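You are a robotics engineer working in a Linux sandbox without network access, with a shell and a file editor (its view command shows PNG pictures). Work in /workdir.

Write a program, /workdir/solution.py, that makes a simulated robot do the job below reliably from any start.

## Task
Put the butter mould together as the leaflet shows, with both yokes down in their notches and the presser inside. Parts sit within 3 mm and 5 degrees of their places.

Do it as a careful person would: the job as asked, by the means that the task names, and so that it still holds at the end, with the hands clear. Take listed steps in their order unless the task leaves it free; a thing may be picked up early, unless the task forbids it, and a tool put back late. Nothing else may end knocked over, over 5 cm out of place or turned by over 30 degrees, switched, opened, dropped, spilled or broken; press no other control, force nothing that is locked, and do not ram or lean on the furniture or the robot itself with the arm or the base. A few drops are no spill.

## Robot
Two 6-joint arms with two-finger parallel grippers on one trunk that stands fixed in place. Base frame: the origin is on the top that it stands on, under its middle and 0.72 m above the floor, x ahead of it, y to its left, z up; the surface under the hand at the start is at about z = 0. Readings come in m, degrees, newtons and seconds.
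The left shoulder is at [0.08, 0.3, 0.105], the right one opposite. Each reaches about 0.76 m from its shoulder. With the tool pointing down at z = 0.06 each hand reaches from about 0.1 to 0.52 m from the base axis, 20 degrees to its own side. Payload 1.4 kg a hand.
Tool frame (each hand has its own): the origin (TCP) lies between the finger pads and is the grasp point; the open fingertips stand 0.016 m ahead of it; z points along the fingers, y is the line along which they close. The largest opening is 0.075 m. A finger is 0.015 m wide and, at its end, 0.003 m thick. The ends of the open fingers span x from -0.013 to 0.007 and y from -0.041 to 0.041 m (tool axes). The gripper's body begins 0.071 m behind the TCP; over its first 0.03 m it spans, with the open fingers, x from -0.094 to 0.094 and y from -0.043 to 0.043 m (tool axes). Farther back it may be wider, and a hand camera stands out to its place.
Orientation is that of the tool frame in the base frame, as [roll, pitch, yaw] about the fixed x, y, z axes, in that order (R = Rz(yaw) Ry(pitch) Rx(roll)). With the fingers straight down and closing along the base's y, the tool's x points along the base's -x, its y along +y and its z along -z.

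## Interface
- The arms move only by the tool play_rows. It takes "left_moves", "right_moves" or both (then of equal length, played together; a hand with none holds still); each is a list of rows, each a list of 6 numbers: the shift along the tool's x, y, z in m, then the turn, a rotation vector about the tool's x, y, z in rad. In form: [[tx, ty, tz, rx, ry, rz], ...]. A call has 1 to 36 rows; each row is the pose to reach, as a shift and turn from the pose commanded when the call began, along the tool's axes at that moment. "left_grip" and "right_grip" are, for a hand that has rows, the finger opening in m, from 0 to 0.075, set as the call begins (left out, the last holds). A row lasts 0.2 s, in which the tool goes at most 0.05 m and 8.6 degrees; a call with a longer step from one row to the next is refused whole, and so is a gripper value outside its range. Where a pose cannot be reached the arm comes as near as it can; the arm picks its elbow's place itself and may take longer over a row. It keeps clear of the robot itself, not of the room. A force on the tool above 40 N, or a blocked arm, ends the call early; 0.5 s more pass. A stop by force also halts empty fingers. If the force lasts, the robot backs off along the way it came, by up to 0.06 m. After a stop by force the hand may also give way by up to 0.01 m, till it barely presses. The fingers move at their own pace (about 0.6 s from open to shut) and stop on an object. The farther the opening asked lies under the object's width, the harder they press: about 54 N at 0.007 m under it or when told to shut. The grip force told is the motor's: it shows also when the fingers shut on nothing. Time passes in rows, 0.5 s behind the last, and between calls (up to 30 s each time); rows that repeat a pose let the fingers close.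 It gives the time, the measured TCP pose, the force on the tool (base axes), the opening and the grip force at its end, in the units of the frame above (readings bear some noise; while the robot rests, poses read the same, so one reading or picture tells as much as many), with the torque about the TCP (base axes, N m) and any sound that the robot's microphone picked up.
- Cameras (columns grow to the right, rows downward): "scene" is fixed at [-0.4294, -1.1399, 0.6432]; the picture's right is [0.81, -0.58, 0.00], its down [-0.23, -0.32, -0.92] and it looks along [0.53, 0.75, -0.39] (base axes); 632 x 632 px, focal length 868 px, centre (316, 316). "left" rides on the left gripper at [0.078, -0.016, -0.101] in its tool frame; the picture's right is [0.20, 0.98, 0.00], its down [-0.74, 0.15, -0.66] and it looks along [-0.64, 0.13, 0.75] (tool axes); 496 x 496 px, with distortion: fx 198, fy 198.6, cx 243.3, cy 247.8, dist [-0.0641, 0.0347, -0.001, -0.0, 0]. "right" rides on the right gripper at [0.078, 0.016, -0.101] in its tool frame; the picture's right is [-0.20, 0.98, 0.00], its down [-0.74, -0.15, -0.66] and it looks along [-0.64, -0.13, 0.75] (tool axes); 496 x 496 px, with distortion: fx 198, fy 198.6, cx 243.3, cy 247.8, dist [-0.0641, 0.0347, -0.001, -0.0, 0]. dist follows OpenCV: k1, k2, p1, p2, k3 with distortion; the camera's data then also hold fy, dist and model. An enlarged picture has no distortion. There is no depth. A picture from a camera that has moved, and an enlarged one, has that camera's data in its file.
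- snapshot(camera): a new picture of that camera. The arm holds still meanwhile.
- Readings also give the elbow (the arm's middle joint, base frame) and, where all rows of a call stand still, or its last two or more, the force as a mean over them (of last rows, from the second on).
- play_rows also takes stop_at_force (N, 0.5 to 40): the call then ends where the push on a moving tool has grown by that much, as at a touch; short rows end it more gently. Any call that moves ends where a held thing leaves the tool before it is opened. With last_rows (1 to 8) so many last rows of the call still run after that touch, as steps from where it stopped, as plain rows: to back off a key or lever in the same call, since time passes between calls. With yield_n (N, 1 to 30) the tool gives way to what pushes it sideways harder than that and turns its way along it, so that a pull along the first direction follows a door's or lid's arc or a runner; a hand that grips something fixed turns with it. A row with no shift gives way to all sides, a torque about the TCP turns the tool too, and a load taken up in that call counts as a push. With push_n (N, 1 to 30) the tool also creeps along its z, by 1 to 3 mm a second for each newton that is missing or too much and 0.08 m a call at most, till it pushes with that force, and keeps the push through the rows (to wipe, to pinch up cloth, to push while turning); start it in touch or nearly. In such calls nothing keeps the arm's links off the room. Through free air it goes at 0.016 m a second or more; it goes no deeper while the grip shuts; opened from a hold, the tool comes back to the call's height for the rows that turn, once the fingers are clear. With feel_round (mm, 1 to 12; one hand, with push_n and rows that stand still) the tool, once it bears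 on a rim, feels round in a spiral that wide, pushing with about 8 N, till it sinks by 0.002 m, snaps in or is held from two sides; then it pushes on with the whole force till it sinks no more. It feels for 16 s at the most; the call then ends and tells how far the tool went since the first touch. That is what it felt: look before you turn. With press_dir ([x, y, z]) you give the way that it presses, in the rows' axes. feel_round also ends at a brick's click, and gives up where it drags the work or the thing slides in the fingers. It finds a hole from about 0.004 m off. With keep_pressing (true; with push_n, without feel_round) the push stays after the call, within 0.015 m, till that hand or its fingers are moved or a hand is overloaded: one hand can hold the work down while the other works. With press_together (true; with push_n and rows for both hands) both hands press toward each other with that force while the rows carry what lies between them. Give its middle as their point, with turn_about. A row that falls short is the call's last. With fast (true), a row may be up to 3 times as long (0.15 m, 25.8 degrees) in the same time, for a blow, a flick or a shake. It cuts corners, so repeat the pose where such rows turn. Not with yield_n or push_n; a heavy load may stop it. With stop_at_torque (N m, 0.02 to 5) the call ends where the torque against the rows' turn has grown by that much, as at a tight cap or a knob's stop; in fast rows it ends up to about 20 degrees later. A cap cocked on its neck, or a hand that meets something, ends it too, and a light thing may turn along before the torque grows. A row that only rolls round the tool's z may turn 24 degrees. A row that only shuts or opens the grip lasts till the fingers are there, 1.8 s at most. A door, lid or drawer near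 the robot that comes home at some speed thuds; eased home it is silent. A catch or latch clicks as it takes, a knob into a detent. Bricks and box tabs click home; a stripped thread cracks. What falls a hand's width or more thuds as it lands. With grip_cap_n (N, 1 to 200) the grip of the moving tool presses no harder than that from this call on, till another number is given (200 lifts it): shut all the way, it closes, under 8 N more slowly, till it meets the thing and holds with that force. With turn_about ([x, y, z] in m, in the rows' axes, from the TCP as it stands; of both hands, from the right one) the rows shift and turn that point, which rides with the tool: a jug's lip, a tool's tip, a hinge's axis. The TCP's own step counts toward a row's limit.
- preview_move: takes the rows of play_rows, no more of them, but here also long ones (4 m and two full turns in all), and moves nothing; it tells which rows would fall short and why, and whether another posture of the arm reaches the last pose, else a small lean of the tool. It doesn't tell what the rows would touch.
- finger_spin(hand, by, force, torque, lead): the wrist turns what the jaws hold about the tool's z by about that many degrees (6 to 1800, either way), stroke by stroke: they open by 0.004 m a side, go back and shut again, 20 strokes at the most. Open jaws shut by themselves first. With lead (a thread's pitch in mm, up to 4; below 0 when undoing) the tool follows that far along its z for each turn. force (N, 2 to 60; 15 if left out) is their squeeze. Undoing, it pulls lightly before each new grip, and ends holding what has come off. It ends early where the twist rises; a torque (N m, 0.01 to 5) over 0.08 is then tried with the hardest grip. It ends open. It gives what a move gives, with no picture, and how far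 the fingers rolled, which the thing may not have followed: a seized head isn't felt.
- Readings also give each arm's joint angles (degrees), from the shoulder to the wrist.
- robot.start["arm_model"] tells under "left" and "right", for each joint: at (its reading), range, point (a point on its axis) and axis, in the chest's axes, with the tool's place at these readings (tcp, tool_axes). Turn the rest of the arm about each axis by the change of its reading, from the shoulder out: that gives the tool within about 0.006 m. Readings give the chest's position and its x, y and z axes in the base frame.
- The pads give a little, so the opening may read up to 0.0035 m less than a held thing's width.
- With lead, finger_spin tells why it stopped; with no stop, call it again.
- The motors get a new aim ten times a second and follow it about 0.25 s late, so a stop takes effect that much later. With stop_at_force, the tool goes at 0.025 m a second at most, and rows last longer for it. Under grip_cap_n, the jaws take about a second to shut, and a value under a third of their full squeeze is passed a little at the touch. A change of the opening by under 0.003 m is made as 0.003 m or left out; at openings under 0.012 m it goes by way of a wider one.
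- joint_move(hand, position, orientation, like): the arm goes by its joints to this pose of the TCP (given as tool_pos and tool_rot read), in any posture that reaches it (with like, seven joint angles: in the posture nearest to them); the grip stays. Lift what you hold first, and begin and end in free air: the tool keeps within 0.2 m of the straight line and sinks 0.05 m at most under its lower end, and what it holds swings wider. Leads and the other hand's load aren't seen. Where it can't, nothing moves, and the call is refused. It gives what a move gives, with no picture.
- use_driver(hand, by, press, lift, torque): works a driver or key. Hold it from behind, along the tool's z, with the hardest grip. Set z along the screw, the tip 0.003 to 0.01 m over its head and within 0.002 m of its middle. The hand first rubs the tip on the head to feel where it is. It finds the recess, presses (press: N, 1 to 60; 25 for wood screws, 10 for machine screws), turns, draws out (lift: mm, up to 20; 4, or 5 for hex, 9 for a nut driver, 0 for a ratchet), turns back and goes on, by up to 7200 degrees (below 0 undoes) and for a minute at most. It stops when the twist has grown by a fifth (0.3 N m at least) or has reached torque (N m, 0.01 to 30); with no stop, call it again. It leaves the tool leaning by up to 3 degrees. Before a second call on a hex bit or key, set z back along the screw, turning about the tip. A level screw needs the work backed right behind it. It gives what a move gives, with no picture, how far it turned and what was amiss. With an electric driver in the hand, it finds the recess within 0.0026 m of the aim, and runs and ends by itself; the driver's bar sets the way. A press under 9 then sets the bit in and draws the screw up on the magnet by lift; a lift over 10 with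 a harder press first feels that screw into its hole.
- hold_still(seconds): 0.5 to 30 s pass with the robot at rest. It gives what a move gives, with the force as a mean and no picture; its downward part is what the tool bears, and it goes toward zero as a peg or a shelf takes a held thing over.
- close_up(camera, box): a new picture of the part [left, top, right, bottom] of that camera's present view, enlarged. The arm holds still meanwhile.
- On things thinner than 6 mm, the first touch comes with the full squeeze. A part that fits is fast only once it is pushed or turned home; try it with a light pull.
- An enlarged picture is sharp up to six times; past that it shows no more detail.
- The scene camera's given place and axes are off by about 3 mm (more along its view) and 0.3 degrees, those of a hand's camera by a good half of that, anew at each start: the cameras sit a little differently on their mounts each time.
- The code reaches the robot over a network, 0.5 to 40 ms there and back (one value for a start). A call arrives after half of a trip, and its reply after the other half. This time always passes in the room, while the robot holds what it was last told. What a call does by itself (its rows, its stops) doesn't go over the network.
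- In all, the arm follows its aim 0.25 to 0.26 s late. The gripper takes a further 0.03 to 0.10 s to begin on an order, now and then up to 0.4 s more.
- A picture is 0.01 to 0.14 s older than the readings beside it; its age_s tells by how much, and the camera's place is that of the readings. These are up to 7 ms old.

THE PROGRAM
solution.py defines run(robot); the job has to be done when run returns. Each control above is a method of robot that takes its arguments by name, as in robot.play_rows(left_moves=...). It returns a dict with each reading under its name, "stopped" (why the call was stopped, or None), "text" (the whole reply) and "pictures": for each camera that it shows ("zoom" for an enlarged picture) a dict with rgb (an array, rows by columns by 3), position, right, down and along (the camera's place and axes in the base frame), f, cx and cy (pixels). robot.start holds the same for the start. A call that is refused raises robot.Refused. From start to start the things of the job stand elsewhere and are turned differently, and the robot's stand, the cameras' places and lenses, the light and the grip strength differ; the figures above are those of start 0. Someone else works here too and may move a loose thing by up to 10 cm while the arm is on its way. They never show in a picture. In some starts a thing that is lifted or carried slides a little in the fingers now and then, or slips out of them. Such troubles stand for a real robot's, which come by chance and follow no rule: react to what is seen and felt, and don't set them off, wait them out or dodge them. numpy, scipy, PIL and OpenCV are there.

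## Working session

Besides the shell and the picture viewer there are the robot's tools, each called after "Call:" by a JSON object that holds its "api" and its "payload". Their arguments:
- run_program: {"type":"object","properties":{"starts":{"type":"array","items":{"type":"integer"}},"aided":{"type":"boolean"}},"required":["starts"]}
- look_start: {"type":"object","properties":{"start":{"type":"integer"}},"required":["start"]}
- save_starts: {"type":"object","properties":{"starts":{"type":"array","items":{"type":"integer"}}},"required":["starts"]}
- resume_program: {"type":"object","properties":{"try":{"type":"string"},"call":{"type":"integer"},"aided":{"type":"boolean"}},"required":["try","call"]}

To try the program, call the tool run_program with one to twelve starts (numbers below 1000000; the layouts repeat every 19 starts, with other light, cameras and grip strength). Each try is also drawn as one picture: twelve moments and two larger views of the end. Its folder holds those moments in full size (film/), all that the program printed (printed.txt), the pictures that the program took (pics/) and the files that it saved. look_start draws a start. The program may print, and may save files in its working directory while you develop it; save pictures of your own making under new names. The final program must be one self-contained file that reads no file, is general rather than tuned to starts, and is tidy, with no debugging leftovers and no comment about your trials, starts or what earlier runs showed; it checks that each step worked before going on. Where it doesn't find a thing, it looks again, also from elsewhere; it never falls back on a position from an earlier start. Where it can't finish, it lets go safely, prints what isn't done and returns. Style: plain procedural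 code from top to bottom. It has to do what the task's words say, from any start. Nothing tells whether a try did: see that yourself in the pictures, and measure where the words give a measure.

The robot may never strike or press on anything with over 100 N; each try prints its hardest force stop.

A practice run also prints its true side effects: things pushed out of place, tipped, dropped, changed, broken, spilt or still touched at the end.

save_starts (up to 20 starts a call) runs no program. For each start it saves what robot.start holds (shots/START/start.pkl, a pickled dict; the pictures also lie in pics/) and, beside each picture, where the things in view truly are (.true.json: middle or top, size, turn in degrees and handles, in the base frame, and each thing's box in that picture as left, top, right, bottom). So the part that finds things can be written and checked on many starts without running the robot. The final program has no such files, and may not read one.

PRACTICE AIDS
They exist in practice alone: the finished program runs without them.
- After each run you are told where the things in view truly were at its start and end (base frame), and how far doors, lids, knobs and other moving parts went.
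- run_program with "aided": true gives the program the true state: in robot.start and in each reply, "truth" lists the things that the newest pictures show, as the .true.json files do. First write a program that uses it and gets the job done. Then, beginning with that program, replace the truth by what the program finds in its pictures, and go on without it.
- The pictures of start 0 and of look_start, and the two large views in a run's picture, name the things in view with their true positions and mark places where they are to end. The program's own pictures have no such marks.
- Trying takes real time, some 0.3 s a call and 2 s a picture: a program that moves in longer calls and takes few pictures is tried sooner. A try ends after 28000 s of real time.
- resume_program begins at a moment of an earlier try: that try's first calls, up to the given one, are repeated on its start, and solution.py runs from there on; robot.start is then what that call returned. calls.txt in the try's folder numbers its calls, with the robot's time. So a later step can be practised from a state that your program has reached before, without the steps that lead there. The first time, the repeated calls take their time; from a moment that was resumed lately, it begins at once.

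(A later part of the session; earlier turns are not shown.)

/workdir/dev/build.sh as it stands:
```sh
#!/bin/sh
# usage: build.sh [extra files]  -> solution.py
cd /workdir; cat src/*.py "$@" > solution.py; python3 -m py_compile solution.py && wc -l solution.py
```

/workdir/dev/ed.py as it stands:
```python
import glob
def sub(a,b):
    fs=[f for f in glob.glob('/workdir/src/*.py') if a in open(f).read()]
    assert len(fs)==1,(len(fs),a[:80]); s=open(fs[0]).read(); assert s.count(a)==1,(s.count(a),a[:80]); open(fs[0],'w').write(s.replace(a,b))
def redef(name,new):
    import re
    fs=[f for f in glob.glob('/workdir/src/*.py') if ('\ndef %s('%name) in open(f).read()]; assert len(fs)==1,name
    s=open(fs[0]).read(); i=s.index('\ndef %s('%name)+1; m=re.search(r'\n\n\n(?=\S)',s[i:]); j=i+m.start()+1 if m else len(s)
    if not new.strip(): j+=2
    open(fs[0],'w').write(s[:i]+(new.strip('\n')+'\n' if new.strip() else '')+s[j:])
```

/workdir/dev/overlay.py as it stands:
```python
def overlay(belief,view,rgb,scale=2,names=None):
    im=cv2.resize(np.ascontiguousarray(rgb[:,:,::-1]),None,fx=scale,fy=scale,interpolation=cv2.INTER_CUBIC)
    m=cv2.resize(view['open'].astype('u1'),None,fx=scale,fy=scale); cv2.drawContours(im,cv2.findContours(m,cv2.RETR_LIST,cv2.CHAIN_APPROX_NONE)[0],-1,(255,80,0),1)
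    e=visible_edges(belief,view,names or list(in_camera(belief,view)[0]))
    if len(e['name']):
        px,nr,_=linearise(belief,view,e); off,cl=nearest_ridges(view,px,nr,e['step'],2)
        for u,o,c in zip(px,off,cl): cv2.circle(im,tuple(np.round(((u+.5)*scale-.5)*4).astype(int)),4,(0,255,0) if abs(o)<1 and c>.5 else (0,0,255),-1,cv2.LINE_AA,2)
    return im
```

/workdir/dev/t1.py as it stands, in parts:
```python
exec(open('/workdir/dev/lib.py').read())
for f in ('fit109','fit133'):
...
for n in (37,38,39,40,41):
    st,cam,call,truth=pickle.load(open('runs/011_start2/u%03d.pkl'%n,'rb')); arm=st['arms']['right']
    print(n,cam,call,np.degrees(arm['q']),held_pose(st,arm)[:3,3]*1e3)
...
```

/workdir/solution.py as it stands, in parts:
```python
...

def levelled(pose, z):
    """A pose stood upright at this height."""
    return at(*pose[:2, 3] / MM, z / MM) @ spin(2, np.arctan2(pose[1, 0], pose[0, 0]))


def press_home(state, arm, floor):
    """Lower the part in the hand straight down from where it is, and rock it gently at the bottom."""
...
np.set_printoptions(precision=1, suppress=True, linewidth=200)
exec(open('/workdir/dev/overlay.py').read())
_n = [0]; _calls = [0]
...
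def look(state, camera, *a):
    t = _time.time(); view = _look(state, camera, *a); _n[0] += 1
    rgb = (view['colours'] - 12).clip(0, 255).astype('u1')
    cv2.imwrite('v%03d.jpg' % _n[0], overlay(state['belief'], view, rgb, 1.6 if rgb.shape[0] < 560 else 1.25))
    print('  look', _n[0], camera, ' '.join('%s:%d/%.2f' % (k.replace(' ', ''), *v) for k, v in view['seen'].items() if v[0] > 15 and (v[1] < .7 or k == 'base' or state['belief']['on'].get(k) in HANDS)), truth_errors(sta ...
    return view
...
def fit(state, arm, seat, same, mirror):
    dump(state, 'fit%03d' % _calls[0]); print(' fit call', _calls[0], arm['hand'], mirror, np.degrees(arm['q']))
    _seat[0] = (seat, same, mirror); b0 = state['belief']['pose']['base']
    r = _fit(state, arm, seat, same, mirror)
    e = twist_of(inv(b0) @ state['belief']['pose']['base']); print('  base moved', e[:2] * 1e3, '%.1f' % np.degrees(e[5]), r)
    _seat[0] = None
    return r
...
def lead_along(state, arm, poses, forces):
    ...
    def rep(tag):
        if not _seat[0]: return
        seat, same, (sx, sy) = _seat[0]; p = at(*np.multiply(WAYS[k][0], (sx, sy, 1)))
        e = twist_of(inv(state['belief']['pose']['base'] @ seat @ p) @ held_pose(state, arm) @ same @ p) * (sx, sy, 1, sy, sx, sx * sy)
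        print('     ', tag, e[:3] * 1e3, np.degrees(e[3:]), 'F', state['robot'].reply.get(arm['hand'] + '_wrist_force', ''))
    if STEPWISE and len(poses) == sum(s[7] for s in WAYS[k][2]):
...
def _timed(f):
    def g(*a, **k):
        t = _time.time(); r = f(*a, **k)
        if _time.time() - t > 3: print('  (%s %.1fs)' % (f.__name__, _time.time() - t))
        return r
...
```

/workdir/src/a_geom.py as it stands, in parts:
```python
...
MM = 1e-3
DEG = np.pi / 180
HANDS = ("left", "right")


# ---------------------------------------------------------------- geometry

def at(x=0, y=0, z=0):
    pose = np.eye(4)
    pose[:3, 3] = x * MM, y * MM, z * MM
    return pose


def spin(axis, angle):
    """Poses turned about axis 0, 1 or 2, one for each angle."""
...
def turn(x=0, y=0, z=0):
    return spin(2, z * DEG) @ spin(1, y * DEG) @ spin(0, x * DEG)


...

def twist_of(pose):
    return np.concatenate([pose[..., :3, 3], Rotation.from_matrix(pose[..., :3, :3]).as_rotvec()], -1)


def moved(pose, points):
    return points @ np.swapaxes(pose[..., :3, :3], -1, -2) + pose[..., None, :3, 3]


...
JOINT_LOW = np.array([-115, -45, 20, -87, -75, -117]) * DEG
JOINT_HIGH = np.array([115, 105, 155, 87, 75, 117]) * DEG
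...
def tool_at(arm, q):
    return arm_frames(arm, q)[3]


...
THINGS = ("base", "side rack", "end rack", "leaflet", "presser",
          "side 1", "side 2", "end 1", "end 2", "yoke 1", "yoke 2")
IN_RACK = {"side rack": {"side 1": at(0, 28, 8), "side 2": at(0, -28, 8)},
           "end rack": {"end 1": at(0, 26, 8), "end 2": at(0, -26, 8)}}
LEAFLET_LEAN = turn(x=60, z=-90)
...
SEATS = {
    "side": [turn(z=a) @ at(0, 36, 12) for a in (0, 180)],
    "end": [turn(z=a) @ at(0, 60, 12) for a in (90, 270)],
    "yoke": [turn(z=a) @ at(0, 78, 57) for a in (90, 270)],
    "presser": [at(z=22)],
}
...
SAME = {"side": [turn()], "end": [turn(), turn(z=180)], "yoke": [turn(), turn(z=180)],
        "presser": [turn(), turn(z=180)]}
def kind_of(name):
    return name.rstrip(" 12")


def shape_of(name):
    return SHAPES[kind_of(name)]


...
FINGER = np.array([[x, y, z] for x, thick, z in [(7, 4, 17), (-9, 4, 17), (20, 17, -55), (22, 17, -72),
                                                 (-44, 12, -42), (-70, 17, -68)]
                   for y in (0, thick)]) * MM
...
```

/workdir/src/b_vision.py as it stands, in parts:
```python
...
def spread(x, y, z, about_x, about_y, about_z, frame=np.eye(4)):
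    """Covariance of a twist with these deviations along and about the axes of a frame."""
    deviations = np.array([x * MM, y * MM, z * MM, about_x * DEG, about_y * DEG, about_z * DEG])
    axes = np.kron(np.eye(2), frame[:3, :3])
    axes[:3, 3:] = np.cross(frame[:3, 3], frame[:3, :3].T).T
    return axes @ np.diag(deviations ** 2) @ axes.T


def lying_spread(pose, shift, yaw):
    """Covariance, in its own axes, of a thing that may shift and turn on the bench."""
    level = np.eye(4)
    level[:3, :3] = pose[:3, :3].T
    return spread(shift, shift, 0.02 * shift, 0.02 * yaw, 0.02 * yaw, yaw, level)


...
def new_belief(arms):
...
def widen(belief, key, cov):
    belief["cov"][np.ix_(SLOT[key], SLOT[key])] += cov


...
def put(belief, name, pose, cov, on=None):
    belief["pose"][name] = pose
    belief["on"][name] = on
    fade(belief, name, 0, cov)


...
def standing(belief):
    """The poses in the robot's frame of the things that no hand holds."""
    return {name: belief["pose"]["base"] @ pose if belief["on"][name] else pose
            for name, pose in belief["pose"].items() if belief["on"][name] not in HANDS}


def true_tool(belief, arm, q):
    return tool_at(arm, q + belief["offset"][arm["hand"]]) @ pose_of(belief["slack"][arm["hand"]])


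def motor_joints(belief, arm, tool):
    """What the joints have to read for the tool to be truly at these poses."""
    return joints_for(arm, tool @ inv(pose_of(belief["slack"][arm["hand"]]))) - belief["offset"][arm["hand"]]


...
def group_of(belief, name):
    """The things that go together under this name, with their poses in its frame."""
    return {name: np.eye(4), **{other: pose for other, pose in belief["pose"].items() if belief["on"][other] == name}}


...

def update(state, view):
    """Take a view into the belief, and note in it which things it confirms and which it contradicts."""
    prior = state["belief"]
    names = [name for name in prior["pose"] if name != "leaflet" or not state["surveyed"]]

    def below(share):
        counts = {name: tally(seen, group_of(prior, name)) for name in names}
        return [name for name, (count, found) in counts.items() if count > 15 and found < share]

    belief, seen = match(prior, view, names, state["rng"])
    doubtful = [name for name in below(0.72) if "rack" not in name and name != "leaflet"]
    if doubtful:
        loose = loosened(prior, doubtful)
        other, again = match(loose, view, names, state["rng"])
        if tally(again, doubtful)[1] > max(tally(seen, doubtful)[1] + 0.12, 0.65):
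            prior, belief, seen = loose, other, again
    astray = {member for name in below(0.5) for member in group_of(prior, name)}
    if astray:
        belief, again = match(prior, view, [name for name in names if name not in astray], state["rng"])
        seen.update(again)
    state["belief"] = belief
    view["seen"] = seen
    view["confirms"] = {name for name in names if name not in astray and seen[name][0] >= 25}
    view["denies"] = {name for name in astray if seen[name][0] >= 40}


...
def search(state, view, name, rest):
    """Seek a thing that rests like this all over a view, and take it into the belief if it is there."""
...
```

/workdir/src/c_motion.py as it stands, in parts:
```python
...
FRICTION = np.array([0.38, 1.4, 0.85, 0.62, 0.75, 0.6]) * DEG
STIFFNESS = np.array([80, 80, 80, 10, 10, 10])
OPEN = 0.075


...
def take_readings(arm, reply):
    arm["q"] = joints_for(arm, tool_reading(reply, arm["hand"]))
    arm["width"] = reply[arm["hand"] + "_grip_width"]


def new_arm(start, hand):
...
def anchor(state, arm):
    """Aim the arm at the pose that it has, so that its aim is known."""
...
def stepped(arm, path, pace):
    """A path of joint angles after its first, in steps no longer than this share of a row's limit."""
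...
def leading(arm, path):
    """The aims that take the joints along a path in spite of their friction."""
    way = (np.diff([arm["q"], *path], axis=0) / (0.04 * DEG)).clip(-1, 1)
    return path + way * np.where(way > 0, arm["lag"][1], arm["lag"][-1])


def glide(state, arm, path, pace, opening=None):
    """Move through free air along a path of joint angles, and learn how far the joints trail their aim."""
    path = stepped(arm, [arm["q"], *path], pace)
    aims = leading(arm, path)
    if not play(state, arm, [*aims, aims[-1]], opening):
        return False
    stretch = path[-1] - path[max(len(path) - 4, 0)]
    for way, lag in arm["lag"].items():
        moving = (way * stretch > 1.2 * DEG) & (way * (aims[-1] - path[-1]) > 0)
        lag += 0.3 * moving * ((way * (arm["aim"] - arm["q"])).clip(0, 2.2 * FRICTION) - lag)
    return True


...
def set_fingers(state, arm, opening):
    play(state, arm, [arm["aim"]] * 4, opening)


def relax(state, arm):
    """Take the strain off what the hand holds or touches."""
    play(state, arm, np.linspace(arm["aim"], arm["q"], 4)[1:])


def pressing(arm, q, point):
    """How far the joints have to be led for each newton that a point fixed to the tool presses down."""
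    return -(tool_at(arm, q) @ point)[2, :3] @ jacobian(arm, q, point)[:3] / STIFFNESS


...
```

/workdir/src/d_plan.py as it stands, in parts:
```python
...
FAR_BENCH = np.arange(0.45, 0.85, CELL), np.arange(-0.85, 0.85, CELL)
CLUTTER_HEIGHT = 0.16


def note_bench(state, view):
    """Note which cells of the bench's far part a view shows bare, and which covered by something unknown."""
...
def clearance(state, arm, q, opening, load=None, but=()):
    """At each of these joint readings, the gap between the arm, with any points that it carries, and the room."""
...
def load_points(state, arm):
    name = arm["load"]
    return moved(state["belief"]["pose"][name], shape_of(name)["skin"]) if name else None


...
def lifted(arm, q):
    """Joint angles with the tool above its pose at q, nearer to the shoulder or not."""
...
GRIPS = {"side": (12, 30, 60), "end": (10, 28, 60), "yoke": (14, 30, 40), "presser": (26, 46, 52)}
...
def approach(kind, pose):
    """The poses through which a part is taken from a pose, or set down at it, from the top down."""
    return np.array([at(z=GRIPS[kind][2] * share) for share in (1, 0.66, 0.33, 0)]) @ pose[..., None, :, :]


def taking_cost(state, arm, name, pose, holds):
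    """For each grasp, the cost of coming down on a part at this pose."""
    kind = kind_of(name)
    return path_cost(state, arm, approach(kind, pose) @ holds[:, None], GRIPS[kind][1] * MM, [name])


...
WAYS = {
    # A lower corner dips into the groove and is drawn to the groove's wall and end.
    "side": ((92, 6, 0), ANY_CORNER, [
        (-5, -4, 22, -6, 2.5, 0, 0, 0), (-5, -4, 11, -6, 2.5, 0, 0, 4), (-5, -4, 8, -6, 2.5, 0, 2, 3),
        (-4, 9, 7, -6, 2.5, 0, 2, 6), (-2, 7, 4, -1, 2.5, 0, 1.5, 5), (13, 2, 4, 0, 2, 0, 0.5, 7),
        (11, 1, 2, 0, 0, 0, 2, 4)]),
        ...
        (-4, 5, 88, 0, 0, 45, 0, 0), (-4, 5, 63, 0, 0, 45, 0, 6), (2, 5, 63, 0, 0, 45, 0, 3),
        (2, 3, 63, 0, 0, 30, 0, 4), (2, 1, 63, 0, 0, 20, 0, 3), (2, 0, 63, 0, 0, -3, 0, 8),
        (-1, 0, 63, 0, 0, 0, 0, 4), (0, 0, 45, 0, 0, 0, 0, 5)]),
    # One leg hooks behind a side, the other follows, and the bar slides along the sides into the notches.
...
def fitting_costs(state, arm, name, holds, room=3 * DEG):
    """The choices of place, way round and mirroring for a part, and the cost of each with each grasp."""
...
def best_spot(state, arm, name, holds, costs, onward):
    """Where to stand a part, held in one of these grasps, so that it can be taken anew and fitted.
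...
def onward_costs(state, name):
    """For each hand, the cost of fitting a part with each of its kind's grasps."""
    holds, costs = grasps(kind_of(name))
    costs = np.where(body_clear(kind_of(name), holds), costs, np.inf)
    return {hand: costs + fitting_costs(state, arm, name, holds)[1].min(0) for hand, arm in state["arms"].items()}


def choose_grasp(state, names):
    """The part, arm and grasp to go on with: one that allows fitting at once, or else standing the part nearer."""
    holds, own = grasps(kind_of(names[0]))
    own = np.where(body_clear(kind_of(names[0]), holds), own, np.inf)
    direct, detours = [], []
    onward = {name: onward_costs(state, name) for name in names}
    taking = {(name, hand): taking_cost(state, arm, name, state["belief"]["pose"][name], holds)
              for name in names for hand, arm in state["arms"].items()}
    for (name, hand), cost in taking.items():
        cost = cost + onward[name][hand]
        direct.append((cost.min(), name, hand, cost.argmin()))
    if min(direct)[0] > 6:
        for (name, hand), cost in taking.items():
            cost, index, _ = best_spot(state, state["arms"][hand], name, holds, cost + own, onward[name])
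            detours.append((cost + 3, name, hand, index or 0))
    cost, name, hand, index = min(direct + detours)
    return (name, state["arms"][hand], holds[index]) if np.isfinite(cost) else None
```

```bash
cd /workdir; cp -r src dev/src_v1; python3 - <<'E'
import sys; sys.path.insert(0,'/workdir/dev')
from ed import *
sub('''HANDS = ("left", "right")

''','''HANDS = ("left", "right")


class Setback(Exception):
    """A step did not work. The job goes on from how things then stand."""

''')
sub('OPEN = 0.075\n','')
redef('play','''
def holds(arm, name):
    """Whether the fingers stand as far apart as this part is thick."""
    return abs(arm["width"] / MM + 1 - GRIPS[kind_of(name)][0]) < 4


def held_pose(state, arm):
    """Where the part in the hand is, in the robot's frame."""
    return true_tool(state["belief"], arm, arm["q"]) @ state["belief"]["pose"][arm["load"]]


def play(state, arm, aims, opening=None):
    """Send the aim through these joint angles, a row each."""
    hand = arm["hand"]
    aims = stepped(arm, [arm["aim"], *np.clip(aims, JOINT_LOW, JOINT_HIGH)], 1)
    grip = {} if opening is None else {hand + "_grip": float(opening)}
    for first in range(0, len(aims), 36):
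        part = aims[first:first + 36]
        rows = twist_of(inv(tool_at(arm, arm["aim"])) @ tool_at(arm, part))
        reply = state["robot"].play_rows(**{hand + "_moves": rows.tolist()}, **grip)
        arm["aim"] = part[-1]
        take_readings(arm, reply)
        if reply["stopped"] or "short" in reply["text"]:
            anchor(state, arm)
        name = arm["load"]
        if name and not holds(arm, name):
            put(state["belief"], name, levelled(held_pose(state, arm), 0), lying_spread(np.eye(4), 10, 6))
            state["lost"].add(name)
            arm["load"] = None
            raise Setback(f"{name} has left the fingers")
        if reply["stopped"]:
            raise Setback(f"the {hand} arm was stopped: {reply['stopped']}")
''')
sub('''    if not play(state, arm, [*aims, aims[-1]], opening):
        return False
''','''    play(state, arm, [*aims, aims[-1]], opening)
''')
sub('''.clip(0, 2.2 * FRICTION) - lag)
    return True
''','''.clip(0, 2.2 * FRICTION) - lag)
''')
sub('''def twist_of(pose):''','''def levelled(pose, z):
    """A pose stood upright at this height."""
    return at(*pose[:2, 3] / MM, z / MM) @ spin(2, np.arctan2(pose[1, 0], pose[0, 0]))


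def twist_of(pose):''')
sub('''    update(state, view)
    return view
''','''    update(state, view)
    state["lost"] = (state["lost"] | view["denies"] - set(FIXED)) - view["confirms"]
    for name in THINGS:
        if name in state["lost"] and state["belief"]["on"].get(name) is None and relocate(state, view, name):
            state["lost"].remove(name)
    return view
''')
sub('''IN_RACK = {''','''FIXED = ("side rack", "end rack", "leaflet")
IN_RACK = {''')
open('/workdir/src/b_vision.py','a').write('''

def relocate(state, view, name):
    """Seek a thing that is not where it was, or has not been seen yet."""
    rest = LEAFLET_LEAN if name == "leaflet" else levelled(state["belief"]["pose"].get(name, np.eye(4)), 0)
    return search(state, view, name, at(*-rest[:3, 3] / MM) @ rest)
''')
redef('route','''
def lowest(state, arm, q):
    """The height of the lowest point of the hand and of what it holds."""
    points = FINGER if arm["load"] is None else np.vstack([FINGER, load_points(state, arm)])
    return moved(true_tool(state["belief"], arm, q), points)[..., 2].min()


def route(state, arm, goal, opening):
    """The joint angles through which the arm best gets to a goal: clear of everything, and high if it can."""
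    load = load_points(state, arm)

    def gaps(a, b):
        line = np.vstack([a, stepped(arm, [a, b], 0.35)])
        return clearance(state, arm, line, opening, load)

    def leads_out(end, via):
        line = gaps(end, via)
        return line.min() > min(line[0] - 2 * MM, 15 * MM)

    starts, ends = ([via for via in lifted(arm, end) if leads_out(end, via)] for end in (arm["q"], goal))
    pairs = sorted(itertools.product(starts, ends), key=lambda pair: norm(pair[0] - arm["q"]) + norm(pair[1] - goal))
    best, best_worth = None, 0
    for a, b in pairs:
        too_low = 0.1 * max(SAFE_HEIGHT - lowest(state, arm, np.linspace(a, b, 5)), 0)
        if min(clearance(state, arm, np.array([a, b]), opening, load).min(), 35 * MM) - too_low > best_worth:
            gap = min(gaps(a, b).min(), 35 * MM)
            if gap > 6 * MM and gap - too_low > best_worth:
                best, best_worth = [a, b, goal], gap - too_low
    if best is None:
        raise Setback(f"the {arm['hand']} arm has no clear way")
    return best
''')
sub('''CLUTTER_HEIGHT = 0.16
''','''CLUTTER_HEIGHT = 0.16
SAFE_HEIGHT = 0.105
''')
sub('''        (2, 3, 63, 0, 0, 30, 0, 4), (2, 1, 63, 0, 0, 20, 0, 3), (2, 0, 63, 0, 0, -3, 0, 8),
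        (-1, 0, 63, 0, 0, 0, 0, 4), (0, 0, 45, 0, 0, 0, 0, 5)]),''','''        (2, 2, 63, 0, 0, 30, 0, 4), (2, -1, 63, 0, 0, 20, 0, 3), (2, -3, 63, 0, 0, 5, 0, 6),
        (1, -2, 63, 0, 0, -2.5, 0, 7), (0, 0, 52, 0, 0, 0, 0, 5)]),''')
sub('''    taking = {(name, hand): taking_cost(state, arm, name, state["belief"]["pose"][name], holds)
''','''    taking = {(name, hand): taking_cost(state, arm, name, state["belief"]["pose"][name], holds)
              + [state["tried"].count((name, hand, index)) for index in range(len(holds))]
''')
sub('''    return (name, state["arms"][hand], holds[index]) if np.isfinite(cost) else None
''','''    if not np.isfinite(cost):
        state["lost"].update(names)
        raise Setback(f"no grasp found for {' or '.join(names)}")
    state["tried"].append((name, hand, index))
    return name, state["arms"][hand], holds[index]
''')
E
cat > src/e_job.py <<'E'


# ------------------------------------------------------------------ survey

SOUGHT = ("base", "side rack", "end rack", "leaflet", "presser", "yoke 1", "yoke 2")
PARKED = 70
STATIONS = ([("scene", 0)] + [(hand, outward) for hand in HANDS for outward in (-50, -15, 25)]
            + [(hand, outward) for hand in HANDS for outward in (-70, -32, 5, 50)])


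def raised_joints(arm, outward):
    """The hand high above the bench, swung out to its own side by this many degrees."""
    return np.array([outward * np.sign(arm["foot"][1, 3]), -5, 92, 82, 0, 0]) * DEG


def travel(state, arm, goal, opening=None):
    if not np.isfinite(goal).all():
        raise Setback(f"the {arm['hand']} arm does not reach")
    path = route(state, arm, goal, max(arm["width"], opening or 0))
    glide(state, arm, path, 0.55 if arm["load"] else 0.8, opening)


def swing(state, arm, outward):
    goal = raised_joints(arm, outward)
    if norm(arm["q"] - goal) < 10 * DEG:
        return
    if state["surveyed"]:
        travel(state, arm, goal)
    else:
        glide(state, arm, [np.r_[arm["q"][0], goal[1:]], goal], 0.8)


def park(state, but=None):
    for hand, arm in state["arms"].items():
        if hand != but:
            swing(state, arm, PARKED)


def forget(state, name):
    for member in [*group_of(state["belief"], name), *IN_RACK.get(name, {})]:
        del state["belief"]["pose"][member], state["belief"]["on"][member]
    state["lost"].add(name)


def survey(state, names):
    """Look over the bench from the scene camera and from both hands, till a hand has seen each of these things."""
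    unseen = set(names)
    for count, (camera, outward) in enumerate(STATIONS):
        if not unseen and (state["surveyed"] or count >= 7):
            break
        park(state, camera)
        if camera in HANDS:
            swing(state, state["arms"][camera], outward)
        view = look(state, camera)
        if camera in HANDS:
            unseen -= view["confirms"]
        if not state["surveyed"]:
            for name in unseen & view["denies"] & (state["lost"] | set(FIXED)):
                forget(state, name)
            if camera in HANDS:
                note_bench(state, view)
    if unseen:
        raise Setback(f"not found: {', '.join(sorted(unseen))}")
    state["surveyed"] = True
E
cat > src/f_steps.py <<'E'


# ------------------------------------------------- taking and setting down

def slide(state, arm, tools, pace=0.15):
    """Move slowly through these poses of the tool, as far as they are in reach."""
    path = motor_joints(state["belief"], arm, np.array(tools))
    glide(state, arm, [arm["q"], *path[np.isfinite(path).all(1)].clip(JOINT_LOW, JOINT_HIGH)], pace)


def rise(state, arm, height):
    tool = true_tool(state["belief"], arm, arm["q"])
    slide(state, arm, [at(z=height * share) @ tool for share in (0.2, 0.4, 0.7, 1)], 0.2)


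def withdraw(state, arm):
    """Take the hand, with what it holds, straight up out of whatever it is in."""
    height = SAFE_HEIGHT - lowest(state, arm, arm["q"])
    if height > 5 * MM:
        relax(state, arm)
        rise(state, arm, height / MM)


def expect(state, arm, names):
    """Look with the hand's camera, if need be also with the scene's, and make sure that these things have not gone."""
    before = standing(state["belief"])
    seen = look(state, arm["hand"])["confirms"]
    if not seen >= set(names):
        seen |= look(state, "scene", true_tool(state["belief"], arm, arm["q"])[:3, 3])["confirms"]
    now = standing(state["belief"])
    for name in names:
        if name in now and norm((now[name] - before[name])[:3, 3]) > 20 * MM:
            raise Setback(f"{name} has been moved")
        if name not in seen:
            raise Setback(f"{name} is not seen where it should be")


def pick(state, arm, name, hold):
    """Take a part in this grasp and lift it."""
    kind = kind_of(name)
    opening = GRIPS[kind][1] * MM
    upright = inv(hold) @ at(*hold[:3, 3] / MM)

    def tools():
        return approach(kind, state["belief"]["pose"][name]) @ hold

    park(state, arm["hand"])
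    travel(state, arm, motor_joints(state["belief"], arm, tools()[0]), opening)
    expect(state, arm, [name])
    settle(state, arm, tools()[0], upright, (2, 2, 6, 1, 2, 1))
    slide(state, arm, tools()[1:])
    if name in look(state, arm["hand"])["denies"]:
        raise Setback(f"{name} is not between the fingers")
    settle(state, arm, tools()[-1], upright, (2, 0.8, 1.5, 0.7, 1.5, 0.7))
    relax(state, arm)
    set_fingers(state, arm, 0)
    if not holds(arm, name):
        set_fingers(state, arm, opening)
        raise Setback(f"the fingers did not close on {name}")
    pose = inv(true_tool(state["belief"], arm, arm["q"])) @ state["belief"]["pose"][name]
    put(state["belief"], name, pose, spread(1.2, 1.5, 1.2, 1.2, 0.8, 1.2, inv(pose)), arm["hand"])
    arm["load"], arm["tried"] = name, []
    rise(state, arm, 40)
    expect(state, arm, [name])


def let_go(state, arm, seat=None):
    """Open the hand on a part that stands on the bench or in this place on the base, and rise clear of it."""
    name, belief = arm["load"], state["belief"]
    _, opening, height = GRIPS[kind_of(name)]
    relax(state, arm)
    if seat is None:
        put(belief, name, levelled(held_pose(state, arm), 0), lying_spread(np.eye(4), 3, 3))
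    else:
        put(belief, name, seat, spread(0.5, 0.5, 1.5, 1.2, 1, 0.4), "base")
    arm["load"] = None
    set_fingers(state, arm, opening * MM)
    rise(state, arm, height)
    look(state, arm["hand"])
    look(state, "scene", standing(state["belief"])[name][:3, 3])


def stand_down(state, arm, onward):
    """Stand the part in the hand upright on the bench, where one of the onward grasps can take it."""
    name = arm["load"]
    spot = best_spot(state, arm, name, inv(state["belief"]["pose"][name])[None], [0], onward)[2]
    if spot is None:
        raise Setback(f"there is no room to set {name} down")

    def tools():
        return approach(kind_of(name), spot) @ inv(state["belief"]["pose"][name])

    travel(state, arm, motor_joints(state["belief"], arm, tools()[1]))
    expect(state, arm, [name])
    slide(state, arm, [tools()[2], at(z=8) @ tools()[3]])
    settle(state, arm, at(z=8) @ tools()[3], state["belief"]["pose"][name], (5, 5, 4, 0.7, 0.7, 4))
    slide(state, arm, [at(z=-6) @ tools()[3]], 0.07)
    let_go(state, arm)


# ----------------------------------------------------------------- fitting

def seat_error(pose, seat):
    """How far a part in the base's frame is from a place: mm at its middle, and degrees."""
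    middle = at(z=30)
    error = twist_of(inv(seat @ middle) @ pose @ middle)
    return error[:3] / MM, error[3:] / DEG


def lead_along(state, arm, poses, forces):
    """Lead the part in the hand through these poses in the robot's frame, pressing it down with these forces."""
    held = state["belief"]["pose"][arm["load"]]
    path = motor_joints(state["belief"], arm, poses @ inv(held))
    if not np.isfinite(path).all():
        raise Setback(f"the {arm['hand']} arm does not reach")
    play(state, arm, leading(arm, path + [force * pressing(arm, q, held) for q, force in zip(path, forces)]))


def look_at_fit(state, arm):
    """Look at the mould after the part in the hand has been pushing against it."""
    name, belief = arm["load"], state["belief"]
    widen(belief, "base", lying_spread(belief["pose"]["base"], 4, 2))
    widen(belief, name, spread(1, 0.2, 1, 0.5, 2, 0.5, inv(belief["pose"][name])))
    for side in seated(state, "side"):
        widen(belief, side, spread(0.3, 0.3, 0.3, 2, 0.1, 0.1))
    look(state, arm["hand"])
    look(state, "scene", held_pose(state, arm)[:3, 3])


def splay(state):
    """How many degrees the sides lean apart."""
    poses = [state["belief"]["pose"][side] for side in seated(state, "side")]
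    return sum(pose[1, 2] * np.sign(pose[1, 3]) for pose in poses) / DEG


def find_housings(state, arm, seat):
    """Wag the end in the hand between the sides till both have closed on it."""
    wave = np.sin(np.linspace(0, 2 * np.pi, 15)[1:])
    for reach in (3, 4.5, 6):
        middle = state["belief"]["pose"]["base"] @ seat @ at(z=52)
        wagging = [at(y=reach * w) for w in wave] + [turn(z=0.7 * reach * w) for w in wave]
        lead_along(state, arm, middle @ wagging, np.zeros(len(wagging)))
        look_at_fit(state, arm)
        if splay(state) < 1.3:
            return
    raise Setback(f"{arm['load']} has not found both housings")


def press_home(state, arm, floor):
    """Lower the part in the hand straight down from where it is, and rock it gently at the bottom."""
    for _ in range(6):
        top = held_pose(state, arm)[2, 3]
        if top < floor + 8 * MM:
            break
        heights = np.linspace(top, max(top - 20 * MM, floor + 3 * MM), 7)[1:]
        lead_along(state, arm, np.array([levelled(held_pose(state, arm), z) for z in heights]), np.linspace(0, 1, 6))
        if held_pose(state, arm)[2, 3] > top - 2 * MM:
            break
    pose = held_pose(state, arm)
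    rocking = [turn(1.5 * np.sin(a), 1.5 * np.sin(a + 1.6) * (0 < a < 6)) for a in np.linspace(0, 2 * np.pi, 9)]
    lead_along(state, arm, levelled(pose, max(floor, pose[2, 3] - 8 * MM)) @ rocking, np.linspace(3, 8, 9))
    relax(state, arm)


def fit(state, arm, seat, same, mirror):
    """Lead the part in the hand along its way into its place, and make sure that it is down in it."""
    name = arm["load"]
    kind = kind_of(name)
    start = seat @ way_of(kind, mirror)[0][0] @ same
    point = same @ at(*np.multiply(WAYS[kind][0], (*mirror, 1)))
    above = max(SAFE_HEIGHT - start[2, 3] - 10 * MM, 0) / MM

    def hovering(height=0):
        return at(z=height) @ state["belief"]["pose"]["base"] @ start @ inv(state["belief"]["pose"][name])

    travel(state, arm, motor_joints(state["belief"], arm, hovering(above)).clip(JOINT_LOW, JOINT_HIGH))
    if above:
        expect(state, arm, ["base", name])
        slide(state, arm, [hovering(above * share) for share in (0.7, 0.4, 0.2, 0)], 0.2)
    expect(state, arm, ["base", name])
    look(state, "scene", held_pose(state, arm)[:3, 3])
    for _ in range(3):
        before = arm["q"]
        error = settle(state, arm, hovering(), state["belief"]["pose"][name] @ point, (1.5, 1, 3, 1, 0.7, 0.4))
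        if norm(arm["q"] - before) < 1.5 * DEG:
            break
        expect(state, arm, ["base", name])
    if error > 3:
        raise Setback(f"{name} could not be lined up")
    poses, forces = way_of(kind, mirror, True)
    lead_along(state, arm, state["belief"]["pose"]["base"] @ seat @ poses @ same, forces)
    if kind == "end":
        find_housings(state, arm, seat @ same)
    press_home(state, arm, seat[2, 3])
    look_at_fit(state, arm)
    shift, lean = seat_error(inv(state["belief"]["pose"]["base"]) @ held_pose(state, arm), seat @ same)
    if state["lost"] & {"base", name} or norm(shift[:2]) > 4 or abs(shift[2]) > 3 or abs(lean[1]) > 2.5:
        raise Setback(f"{name} did not go home")


def deliver(state, arm):
    """Put the part in the hand into its place, or else stand it down for a better grasp."""
    name = arm["load"]
    if len(arm["tried"]) < 4:
        choices, costs = fitting_costs(state, arm, name, inv(state["belief"]["pose"][name])[None], 1 * DEG)
        costs = costs[:, 0] + [2 * arm["tried"].count(index) for index in range(len(choices))]
        if np.isfinite(costs.min()):
            arm["tried"].append(costs.argmin())
            seat, same, mirror = choices[costs.argmin()]
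            fit(state, arm, seat, same, mirror)
            let_go(state, arm, seat @ same)
            return
    stand_down(state, arm, onward_costs(state, name))


# ----------------------------------------------------------------- the job

def in_place(state, name):
    """Whether a part was last seen sitting in one of its places."""
    belief, kind = state["belief"], kind_of(name)
    if belief["on"].get(name) != "base":
        return False
    errors = [seat_error(belief["pose"][name], seat @ same) for seat in SEATS[kind] for same in SAME[kind]]
    return any(norm(shift) < 2.7 and norm(lean) < 4.5 for shift, lean in errors)


def missing(state):
    """The parts that are not in their places, in the leaflet's order."""
    return [name for kind in SEATS for name in THINGS if kind_of(name) == kind and not in_place(state, name)]


def go_on(state):
    """Take the next step from how things stand. True when there is none left."""
    for arm in state["arms"].values():
        withdraw(state, arm)
    if not state["surveyed"]:
        survey(state, SOUGHT)
    names = missing(state)
    names = [name for name in names if kind_of(name) == kind_of(names[0])]
    busy = [arm for arm in state["arms"].values() if arm["load"]]
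    if "base" in state["lost"] or names and not busy and state["lost"] >= set(names):
        survey(state, state["lost"] & {"base", *names})
    elif busy and busy[0]["load"] in names:
        deliver(state, busy[0])
    elif busy:
        stand_down(state, busy[0], onward_costs(state, busy[0]["load"]))
    elif names:
        for name in names:
            if state["belief"]["on"][name]:
                put(state["belief"], name, standing(state["belief"])[name], spread(1, 1, 1, 1, 1, 1))
        name, arm, hold = choose_grasp(state, [name for name in names if name not in state["lost"]])
        pick(state, arm, name, hold)
    else:
        park(state)
        look(state, "scene", state["belief"]["pose"]["base"][:3, 3])
        return not missing(state) and "base" not in state["lost"]
    return False


def new_state(robot):
    arms = {hand: new_arm(robot.start, hand) for hand in HANDS}
    state = {"robot": robot, "arms": arms, "belief": new_belief(arms), "rng": np.random.default_rng(0),
             "lenses": robot.start["pictures"], "bare": False, "covered": False, "surveyed": False,
             "lost": set(SOUGHT), "tried": []}
    for arm in arms.values():
        anchor(state, arm)
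    return state


def work(state):
    setbacks = 0
    for _ in range(50):
        try:
            if go_on(state):
                return
        except (Setback, state["robot"].Refused) as trouble:
            print(f"Setback: {trouble}")
            setbacks += 1
            if setbacks > 7:
                return


def run(robot):
    state = new_state(robot)
    work(state)
    print("Not in place:", ", ".join(missing(state)) or "nothing")
E
python3 - <<'E'
import sys; sys.path.insert(0,'/workdir/dev')
from ed import *
redef('free_seats','''
def seated(state, kind):
    return [name for name, on in state["belief"]["on"].items() if on == "base" and kind_of(name) == kind]


def free_seats(state, kind):
    """The places in the base's frame that are still empty for this kind."""
    taken = [state["belief"]["pose"][name] for name in seated(state, kind)]
    return [seat for seat in SEATS[kind] if all(norm((seat - pose)[:2, 3]) > 0.02 for pose in taken)]
''')
E
cat > dev/debug.py <<'E'


# ===== development patch =====
import time as _time, pickle as _pickle, builtins as _b
np.set_printoptions(precision=1, suppress=True, linewidth=200)
exec(open('/workdir/dev/overlay.py').read())
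_n = [0]; _calls = [0]
def log(*a):
    with open('log.txt', 'a') as f: _b.print(*a, file=f)
def print(*a):
    _b.print('[%d]' % _calls[0], *a); log('>>>', '[%d]' % _calls[0], *a)
class _Counted:
    def __init__(s, r): s.r = r; s.start = r.start; s.Refused = r.Refused; s.truth = None; s.places = {}
    def __getattr__(s, k):
        f = getattr(s.r, k)
        def g(**kw):
            _calls[0] += 1; r = f(**kw); s.reply = r
            if r.get('truth'): s.truth = r['truth']
            odd = [l[:160] for l in r['text'].split('\n') if 'short' in l or 'thud' in l or 'sound' in l.lower()]
            if r.get('stopped') or odd: print('  !!', k, r.get('stopped'), odd[:2])
            return r
        return g
_new_state = new_state
def new_state(robot): return _new_state(_Counted(robot))
_update = update
def update(state, view):
    _pickle.dump(({k: v for k, v in state.items() if k in ('belief', 'rng', 'surveyed', 'arms', 'lost')}, view['camera'], _calls[0], state['robot'].truth), open('u%03d.pkl' % (_n[0] + 1), 'wb'))
    return _update(state, view)
_KIND = (('base', 'base'), ('side', 'side'), (' end', 'end'), ('yoke', 'yoke'), ('press', 'presser'))
def truth_errors(state):
    b = state['belief']; P = standing(b); out = []; E = []
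    for a in state['arms'].values():
        if a['load']: P[a['load']] = held_pose(state, a)
    for t in state['robot'].truth or []:
        k = [k for key, k in _KIND if key in t['name']]
        if not k: continue
        c = [(moved(T, shape_of(n)['bounds'].mean(1)[None])[0] - t['centre'], n) for n, T in P.items() if kind_of(n) == k[0]]
        if c:
            e, n = min(c, key=lambda x: norm(x[0])); E.append((n, e, np.array(t['centre']), t['tilt']))
    if not E: return ''
    near = [e for n, e, c, _ in E if n == 'base' and norm(e) < .012] or [np.median([e for n, e, c, _ in E], 0)]
    for n, e, c, tilt in E:
        d = e - near[0] * [1, 1, 0]
        if norm(d) > (.0025 if b['on'][n] else .006): out.append('%s%s' % (n.replace(' ', ''), (d * 1e3).round().astype(int)))
        if tilt > 1 and b['on'][n] not in HANDS: out.append('%s-tilt%d' % (n.replace(' ', ''), tilt))
    return ' ERR ' + ' '.join(out) if out else ''
_look = look
def look(state, camera, *a):
    t = _time.time(); view = _look(state, camera, *a); _n[0] += 1
    rgb = (view['colours'] - 12).clip(0, 255).astype('u1')
    cv2.imwrite('v%03d.jpg' % _n[0], overlay(state['belief'], view, rgb, 1.6 if rgb.shape[0] < 560 else 1.25))
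    log('  look', _n[0], 'c%d' % _calls[0], camera, ' '.join('%s:%d/%.2f' % (k.replace(' ', ''), *v) for k, v in view['seen'].items() if v[0] > 15 and (v[1] < .6 or k == 'base' or state['belief']['on'].get(k) in HANDS)),
        'LOST %s' % sorted(state['lost']) if state['lost'] else '', truth_errors(state) if state['surveyed'] else '')
    return view
def dump(state, name):
    _pickle.dump({k: v for k, v in state.items() if k != 'robot'}, open(name + '.pkl', 'wb'))
def undump(robot, path):
    state = _pickle.load(open(path, 'rb')); state['robot'] = _Counted(robot)
    state.setdefault('lost', set()); state.setdefault('tried', [])
    for a in state['arms'].values(): a.setdefault('tried', [])
    return state
_seat = [None]
def rep(state, arm, tag):
    if not _seat[0] or not arm['load']: return
    seat, same, (sx, sy) = _seat[0]; p = at(*np.multiply(WAYS[kind_of(arm['load'])][0], (sx, sy, 1)))
    e = twist_of(inv(state['belief']['pose']['base'] @ seat @ p) @ held_pose(state, arm) @ same @ p) * (sx, sy, 1, sy, sx, sx * sy)
    log('     ', tag, e[:3] * 1e3, np.degrees(e[3:]), 'F', state['robot'].reply.get(arm['hand'] + '_wrist_force', ''))
_fit = fit
def fit(state, arm, seat, same, mirror):
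    dump(state, 'fit%03d' % _calls[0]); log(' fit', arm['load'], 'call', _calls[0], arm['hand'], mirror, 'hold', inv(state['belief']['pose'][arm['load']])[:3, 2:].T * [[1], [1e3]].__mul__(1) if 0 else inv(state['belief']['pose'][arm['load']])[:3, 3] * 1e3)
    _seat[0] = (seat, same, mirror); b0 = state['belief']['pose']['base']
    try: _fit(state, arm, seat, same, mirror)
    finally:
        rep(state, arm, 'end')
        e = twist_of(inv(b0) @ state['belief']['pose']['base']); log('  base moved', e[:2] * 1e3, '%.1f' % np.degrees(e[5]), 'q', np.degrees(arm['q']).round())
        _seat[0] = None
_lead_along = lead_along
STEPWISE = False
def lead_along(state, arm, poses, forces):
    k = kind_of(arm['load'])
    if len(poses) == sum(s[7] for s in WAYS[k][2]) and np.ptp(poses[:, 2, 3]) > .005:
        rep(state, arm, 'hover')
        if STEPWISE:
            held = state["belief"]["pose"][arm["load"]]; i = 0
            path = motor_joints(state["belief"], arm, poses @ inv(held))
            aims = leading(arm, path + np.array([force * pressing(arm, q, held) for q, force in zip(path, forces)]))
            for st in WAYS[k][2][1:]:
                play(state, arm, aims[i:i + st[7]]); i += st[7]; rep(state, arm, st[:7])
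            return
    _lead_along(state, arm, poses, forces); rep(state, arm, 'led')
def _timed(f):
    def g(*a, **k):
        t = _time.time(); r = f(*a, **k)
        if _time.time() - t > 3: log('  (%s %.1fs)' % (f.__name__, _time.time() - t))
        return r
    return g
choose_grasp = _timed(choose_grasp); route = _timed(route); best_spot = _timed(best_spot); relocate = _timed(relocate)
_settle = settle
def settle(state, arm, tool, point, tol):
    r = _settle(state, arm, tool, point, tol)
    e = twist_of(inv(true_tool(state["belief"], arm, arm["q"]) @ point) @ tool @ point)
    if r > 1.5: log('  settle', e[:3] * 1e3, np.degrees(e[3:]))
    return r
_go_on = go_on
def go_on(state):
    dump(state, 'st%03d' % _calls[0]); return _go_on(state)
_pick = pick
def pick(state, arm, name, hold):
    log('TAKE', name, arm['hand'], 'call', _calls[0], hold[:3, 3] * 1e3, hold[:3, 2]); return _pick(state, arm, name, hold)
_stand_down = stand_down
def stand_down(state, arm, *a):
    log('STAND', arm['load'], 'call', _calls[0]); return _stand_down(state, arm, *a)
_splay = splay
def splay(state):
    r = _splay(state); log('      splay %.1f' % r); return r
E
sed -i "s/, 'hold', inv(state\['belief'\]\['pose'\]\[arm\['load'\]\])\[:3, 2:\].T \* \[\[1\], \[1e3\]\].__mul__(1) if 0 else /, 'hold', /" dev/debug.py
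cat > dev/x_endtest.py <<'E'

def run(robot):
    state = undump(robot, '/workdir/runs/011_start2/fit109.pkl'); arm = state['arms']['right']; name = arm['load']
    choices, costs = fitting_costs(state, arm, name, inv(state["belief"]["pose"][name])[None], 1 * DEG)
    order = [i for i in np.argsort(costs[:, 0]) if np.isfinite(costs[i, 0])]
    print(costs[:, 0])
    global way_of
    w0 = way_of; rng = np.random.default_rng(1)
    for k in range(8):
        err = at(rng.normal() * 1, rng.normal() * 1.5) @ turn(z=rng.normal() * 1) if k else at()
        way_of = lambda kind, mirror, every=False: (lambda p, f: (err @ p, f))(*w0(kind, mirror, every))
        try:
            fit(state, arm, *choices[order[k % len(order)]]); print('ok', twist_of(err)[[0, 1, 5]] * [1e3, 1e3, 57])
        except Setback as s: print('setback', s, twist_of(err)[[0, 1, 5]] * [1e3, 1e3, 57])
        withdraw(state, arm)
E
dev/build.sh dev/debug.py dev/x_endtest.py
```

```text
1691 solution.py
```

Call:
{"api": "resume_program", "payload": {"try": "011_start2", "call": 109, "aided": true}}

```text
start 2: the program ran to its end; ended at 568 s after 184 calls; force stops 0; side effects: bm end0 is still touched; picture: runs/012_start2/film.png
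truly, at the start (base frame, m): carved mould base middle [0.299, -0.201, 0.011], turned -135.0 degrees; mould side middle [0.345, 0.118, 0.046], turned 0.0 degrees; mould end middle [0.325, -0.334, 0.046], turned -90.0 degrees; mould yoke middle [0.168, 0.181, 0.019], turned 124.0 degrees; mould side middle [0.345, 0.062, 0.046], turned 0.0 degrees; mould end middle [0.325, -0.386, 0.046], turned -90.0 degrees; mould yoke middle [0.349, -0.02, 0.019], turned -122.0 degrees; butter presser middle [0.303, -0.484, 0.05], turned -167.0 degrees; leaflet middle [0.58, -0.271, 0.133], turned -84.0 degrees; cream crock middle [0.685, 0.35, 0.075], turned -90.0 degrees; butter crock middle [0.695, -0.61, 0.045], turned -90.0 degrees
truly, at the end (base frame, m): carved mould base middle [0.291, -0.195, 0.011], turned -139.0 degrees; mould side middle [0.315, -0.222, 0.05], turned -139.0 degrees; mould end middle [0.335, -0.155, 0.145], turned -139.0 degrees; mould yoke middle [0.168, 0.181, 0.019], turned 124.0 degrees; mould side middle [0.268, -0.168, 0.05], turned 41.0 degrees; mould end middle [0.325, -0.386, 0.046], turned -90.0 degrees; mould yoke middle [0.349, -0.02, 0.019], turned -122.0 degrees; butter presser middle [0.303, -0.484, 0.05], turned -167.0 degrees; leaflet middle [0.58, -0.271, 0.133], turned -84.0 degrees
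[0] [inf inf 0.8 inf 0.8 inf inf 1.2]
[20] setback end 1 did not go home [0. 0. 0.]
[42] setback end 1 did not go home [0.3 1.2 0.3]
[67] ok [-1.3  1.4  0.4]
[91] setback end 1 did not go home [-0.5  0.9  0.4]
[110] ok [0.3 0.  0.5]
[136] setback end 1 did not go home [-0.7 -0.2 -0.5]
[160] ok [ 0.6  0.1 -0.3]
[182] ok [-0.8 -0.4  0. ]
```

```bash
cd /workdir; cut -c1-170 runs/012_start2/log.txt | head -90
```

```text
>>> [0] [inf inf 0.8 inf 0.8 inf inf 1.2]
 fit end 1 call 0 right (1, 1) hold [ 0.2 -1.  54.8]
  look 1 c2 right base:317/0.70 end1:42/0.69  
  look 2 c3 scene base:288/0.89 end1:69/0.93  
      hover [-3.6  4.8 87.9] [-0.2 -0.4 45.3] F [0.5, 0.0, -1.3]
      led [ 0.3  0.5 52.3] [-0.3 -0.2 -0.2] F [1.5, 1.3, 1.2]
      led [-0.1  0.2 52.2] [-0.3 -0.1 -0.2] F [2.7, 0.8, 0.4]
  look 3 c9 right base:239/0.81 end1:24/0.96   ERR end1[ 1 -1 -5] yoke2[6 3 0] side2-tilt4
  look 4 c10 scene base:256/0.84   ERR side2-tilt4
      splay 4.0
      led [ 0.1 -0.6 51.8] [-0.4 -0.  -0.1] F [2.6, 1.0, 1.9]
  look 5 c12 right base:240/0.88 end1:37/0.51   ERR end1[-3  5 -1] yoke2[6 2 0]
  look 6 c13 scene base:257/0.74 end1:28/0.04   ERR end1[-4  6  0]
      splay 0.7
      led [11.9 -1.6 31.7] [ 0.  -1.  -1.5] F [-0.3, -0.9, 4.3]
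      led [10.8 -1.6 15.6] [-0.2 -0.  -1.5] F [0.3, -0.3, 9.6]
      led [10.5 -1.4 14.4] [-0.5  0.1 -1.5] F [-2.6, 2.2, 18.1]
      led [10.8 -0.8 13.4] [-1.   0.3 -1.6] F [-0.4, 2.4, 14.8]
  look 7 c19 right base:111/0.84   ERR side1-tilt7 end1[-4  6 -1] side2-tilt6
  look 8 c20 scene base:177/0.90   ERR side1-tilt7 end1[-5  7 -1] side2-tilt6
      end [10.9 -0.7 12.5] [ 0.1  2.8 -1.9] F 
  base moved [0.3 0.4] -0.1 q [ 25. -21. 130.  61.  22.  70.]
>>> [20] setback end 1 did not go home [0. 0. 0.]
 fit end 1 call 22 right (1, 1) hold [ 7.7 -2.1 54.8]
  look 9 c24 right base:174/0.86 end1:47/0.77   ERR end1[-3 -1  0]
  look 10 c25 scene base:261/0.87 end1:69/0.87  
  look 11 c29 right base:207/0.87 end1:42/0.57  
      hover [-2.6  6.7 85.4] [ 0.3  0.  45.6] F 
      led [ 0.4  0.1 54.7] [ 0.1 -0.1  0.2] F [1.6, 0.1, 1.6]
      led [ 0.1 -0.9 51.8] [-0.   0.1 -0.2] F [2.6, 2.2, 1.0]
  look 12 c32 right base:252/0.81 end1:25/0.84   ERR end1[ 0  1 -3] side2-tilt3
  look 13 c33 scene base:261/0.82   ERR end1[ 0  0 -3] side2-tilt3
      splay 2.7
      led [-0.9  0.6 51.7] [ 0.3  0.4 -0.4] F [3.0, 1.7, 1.1]
  look 14 c35 right base:244/0.95 end1:24/0.79   ERR end1[ 0  1 -6]
  look 15 c36 scene base:256/0.86   ERR end1[ 0  1 -6]
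      splay 0.2
      led [-2.3 -0.2 26.6] [ 0.2  0.  -0.2] F [-0.3, 0.3, 0.9]
      led [-2.9 -0.1  4.6] [ 0.3  0.  -0.2] F [0.0, 0.2, 2.1]
      led [-5.4 -1.  -5.9] [-0.2  0.5 -0.4] F [4.2, 0.0, 4.5]
  look 16 c41 right base:170/0.81   ERR end1[-1  0 -6] yoke2[5 3 0]
  look 17 c42 scene base:234/0.82   ERR end1[-1  0 -6]
      end [-3.2 -0.1 -5.8] [ 0.1  0.6 -0.4] F 
  base moved [-10.6   7.3] 0.2 q [ 31.   6. 110.  58.  19.  76.]
>>> [42] setback end 1 did not go home [0.3 1.2 0.3]
 fit end 1 call 44 right (-1, 1) hold [ 1.4 -2.2 59.8]
  look 18 c47 right base:123/0.99 end1:45/0.71   ERR end1[ 1  3 -4]
  look 19 c48 scene base:297/0.78 end1:47/0.81  
  look 20 c50 right base:117/0.92 end1:39/0.72  
  look 21 c52 right base:104/0.98 end1:38/0.66   ERR yoke2[5 4 0]
      hover [-2.3  5.3 85.5] [ 0.2  0.  44.6] F [-1.1, -0.6, -1.3]
      led [ 1.5 -1.9 51.3] [-0.4 -0.1 -0.4] F [2.3, 0.5, 1.5]
      led [ 0.1 -2.  52. ] [-0.7  0.1  0.2] F [-3.3, -1.7, -2.1]
  look 22 c56 right base:152/0.93 siderack:99/0.49 end1:23/0.83   ERR side1-tilt2 yoke2[4 4 0] side2-tilt2
  look 23 c57 scene base:269/0.87 end1:38/0.34   ERR side1-tilt2 side2-tilt2
      splay 3.4
      led [-0.2 -1.4 51.9] [-0.1  0.2  0.1] F [-3.2, -1.7, -2.0]
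  look 24 c59 right base:208/0.97 siderack:101/0.50 end1:21/0.86   ERR yoke2[5 4 0]
  look 25 c60 scene base:267/0.78 end1:27/0.30  
      splay 0.3
      led [-2.  -1.4 34.7] [ 0.2  0.4 -0.7] F [1.0, 1.4, 6.2]
      led [-1.8 -1.  21.3] [ 0.5  0.5 -0.9] F [0.1, 1.4, 9.1]
      led [-1.4 -1.4  6.1] [ 0.2  0.4 -1. ] F [0.5, 1.7, 7.2]
      led [-0.1 -2.1  1.7] [ 0.4 -0.6 -1. ] F [-3.8, -0.9, 6.8]
  look 26 c66 right base:110/0.89 siderack:83/0.48   ERR side1-tilt3
  look 27 c67 scene base:266/0.79   ERR side1-tilt3
      end [-0.7 -1.9  2.3] [-0.4  0.2 -0.5] F 
  base moved [-0.2 -0.5] -0.8 q [  25.    8.  108.   67.  -18. -108.]
>>> [67] ok [-1.3  1.4  0.4]
 fit end 1 call 69 right (1, 1) hold [-1.8 -1.9 52.7]
  look 28 c72 right base:310/0.84 end1:40/0.45 LOST ['end 1'] 
  look 29 c73 scene base:299/0.89 end1:68/0.96  
  look 30 c74 scene base:300/0.90 end1:68/0.93  
  look 31 c76 right base:326/0.77 end1:40/0.68  
      hover [-4.7  6.1 88.7] [-0.4 -0.2 45.7] F [0.1, 1.2, -0.3]
      led [-0.7  0.  53.2] [-0.5 -0.2  0.3] F [1.2, 1.8, 1.2]
      led [-0.2 -0.1 52.2] [-0.2 -0.2  0. ] F [0.9, 2.0, 1.4]
  look 32 c80 right base:213/0.87 end1:23/0.78   ERR end1[ 0  1 -3] side2-tilt3
  look 33 c81 scene base:238/0.86   ERR end1[1 0 4] side2-tilt3
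      splay 2.8
      led [-0.1 -1.  52.4] [-0.3 -0.2 -0.5] F [1.7, 0.7, 1.2]
  look 34 c83 right base:200/0.97 end1:20/0.70   ERR end1[0 0 4]
  look 35 c84 scene base:259/0.91   ERR end1[0 0 5]
      splay 0.6
      led [ 0.2 -0.1 34.5] [-0.1 -0.6  0.1] F [-0.5, -0.2, 5.3]
      led [ 1.2 -0.3 15.1] [-0.3 -0.5  0.3] F [-0.6, -1.8, 4.2]
      led [ 2.1 -0.4  5.2] [-0.3 -0.5  0.3] F [0.8, -2.3, 8.1]
      led [-0.2 -0.4  2.6] [-0.8  0.8  0.1] F [1.2, 0.1, 11.2]
  look 36 c90 right base:140/0.92   ERR end1[1 0 4]
  look 37 c91 scene base:197/0.90   ERR end1[0 0 4]
```

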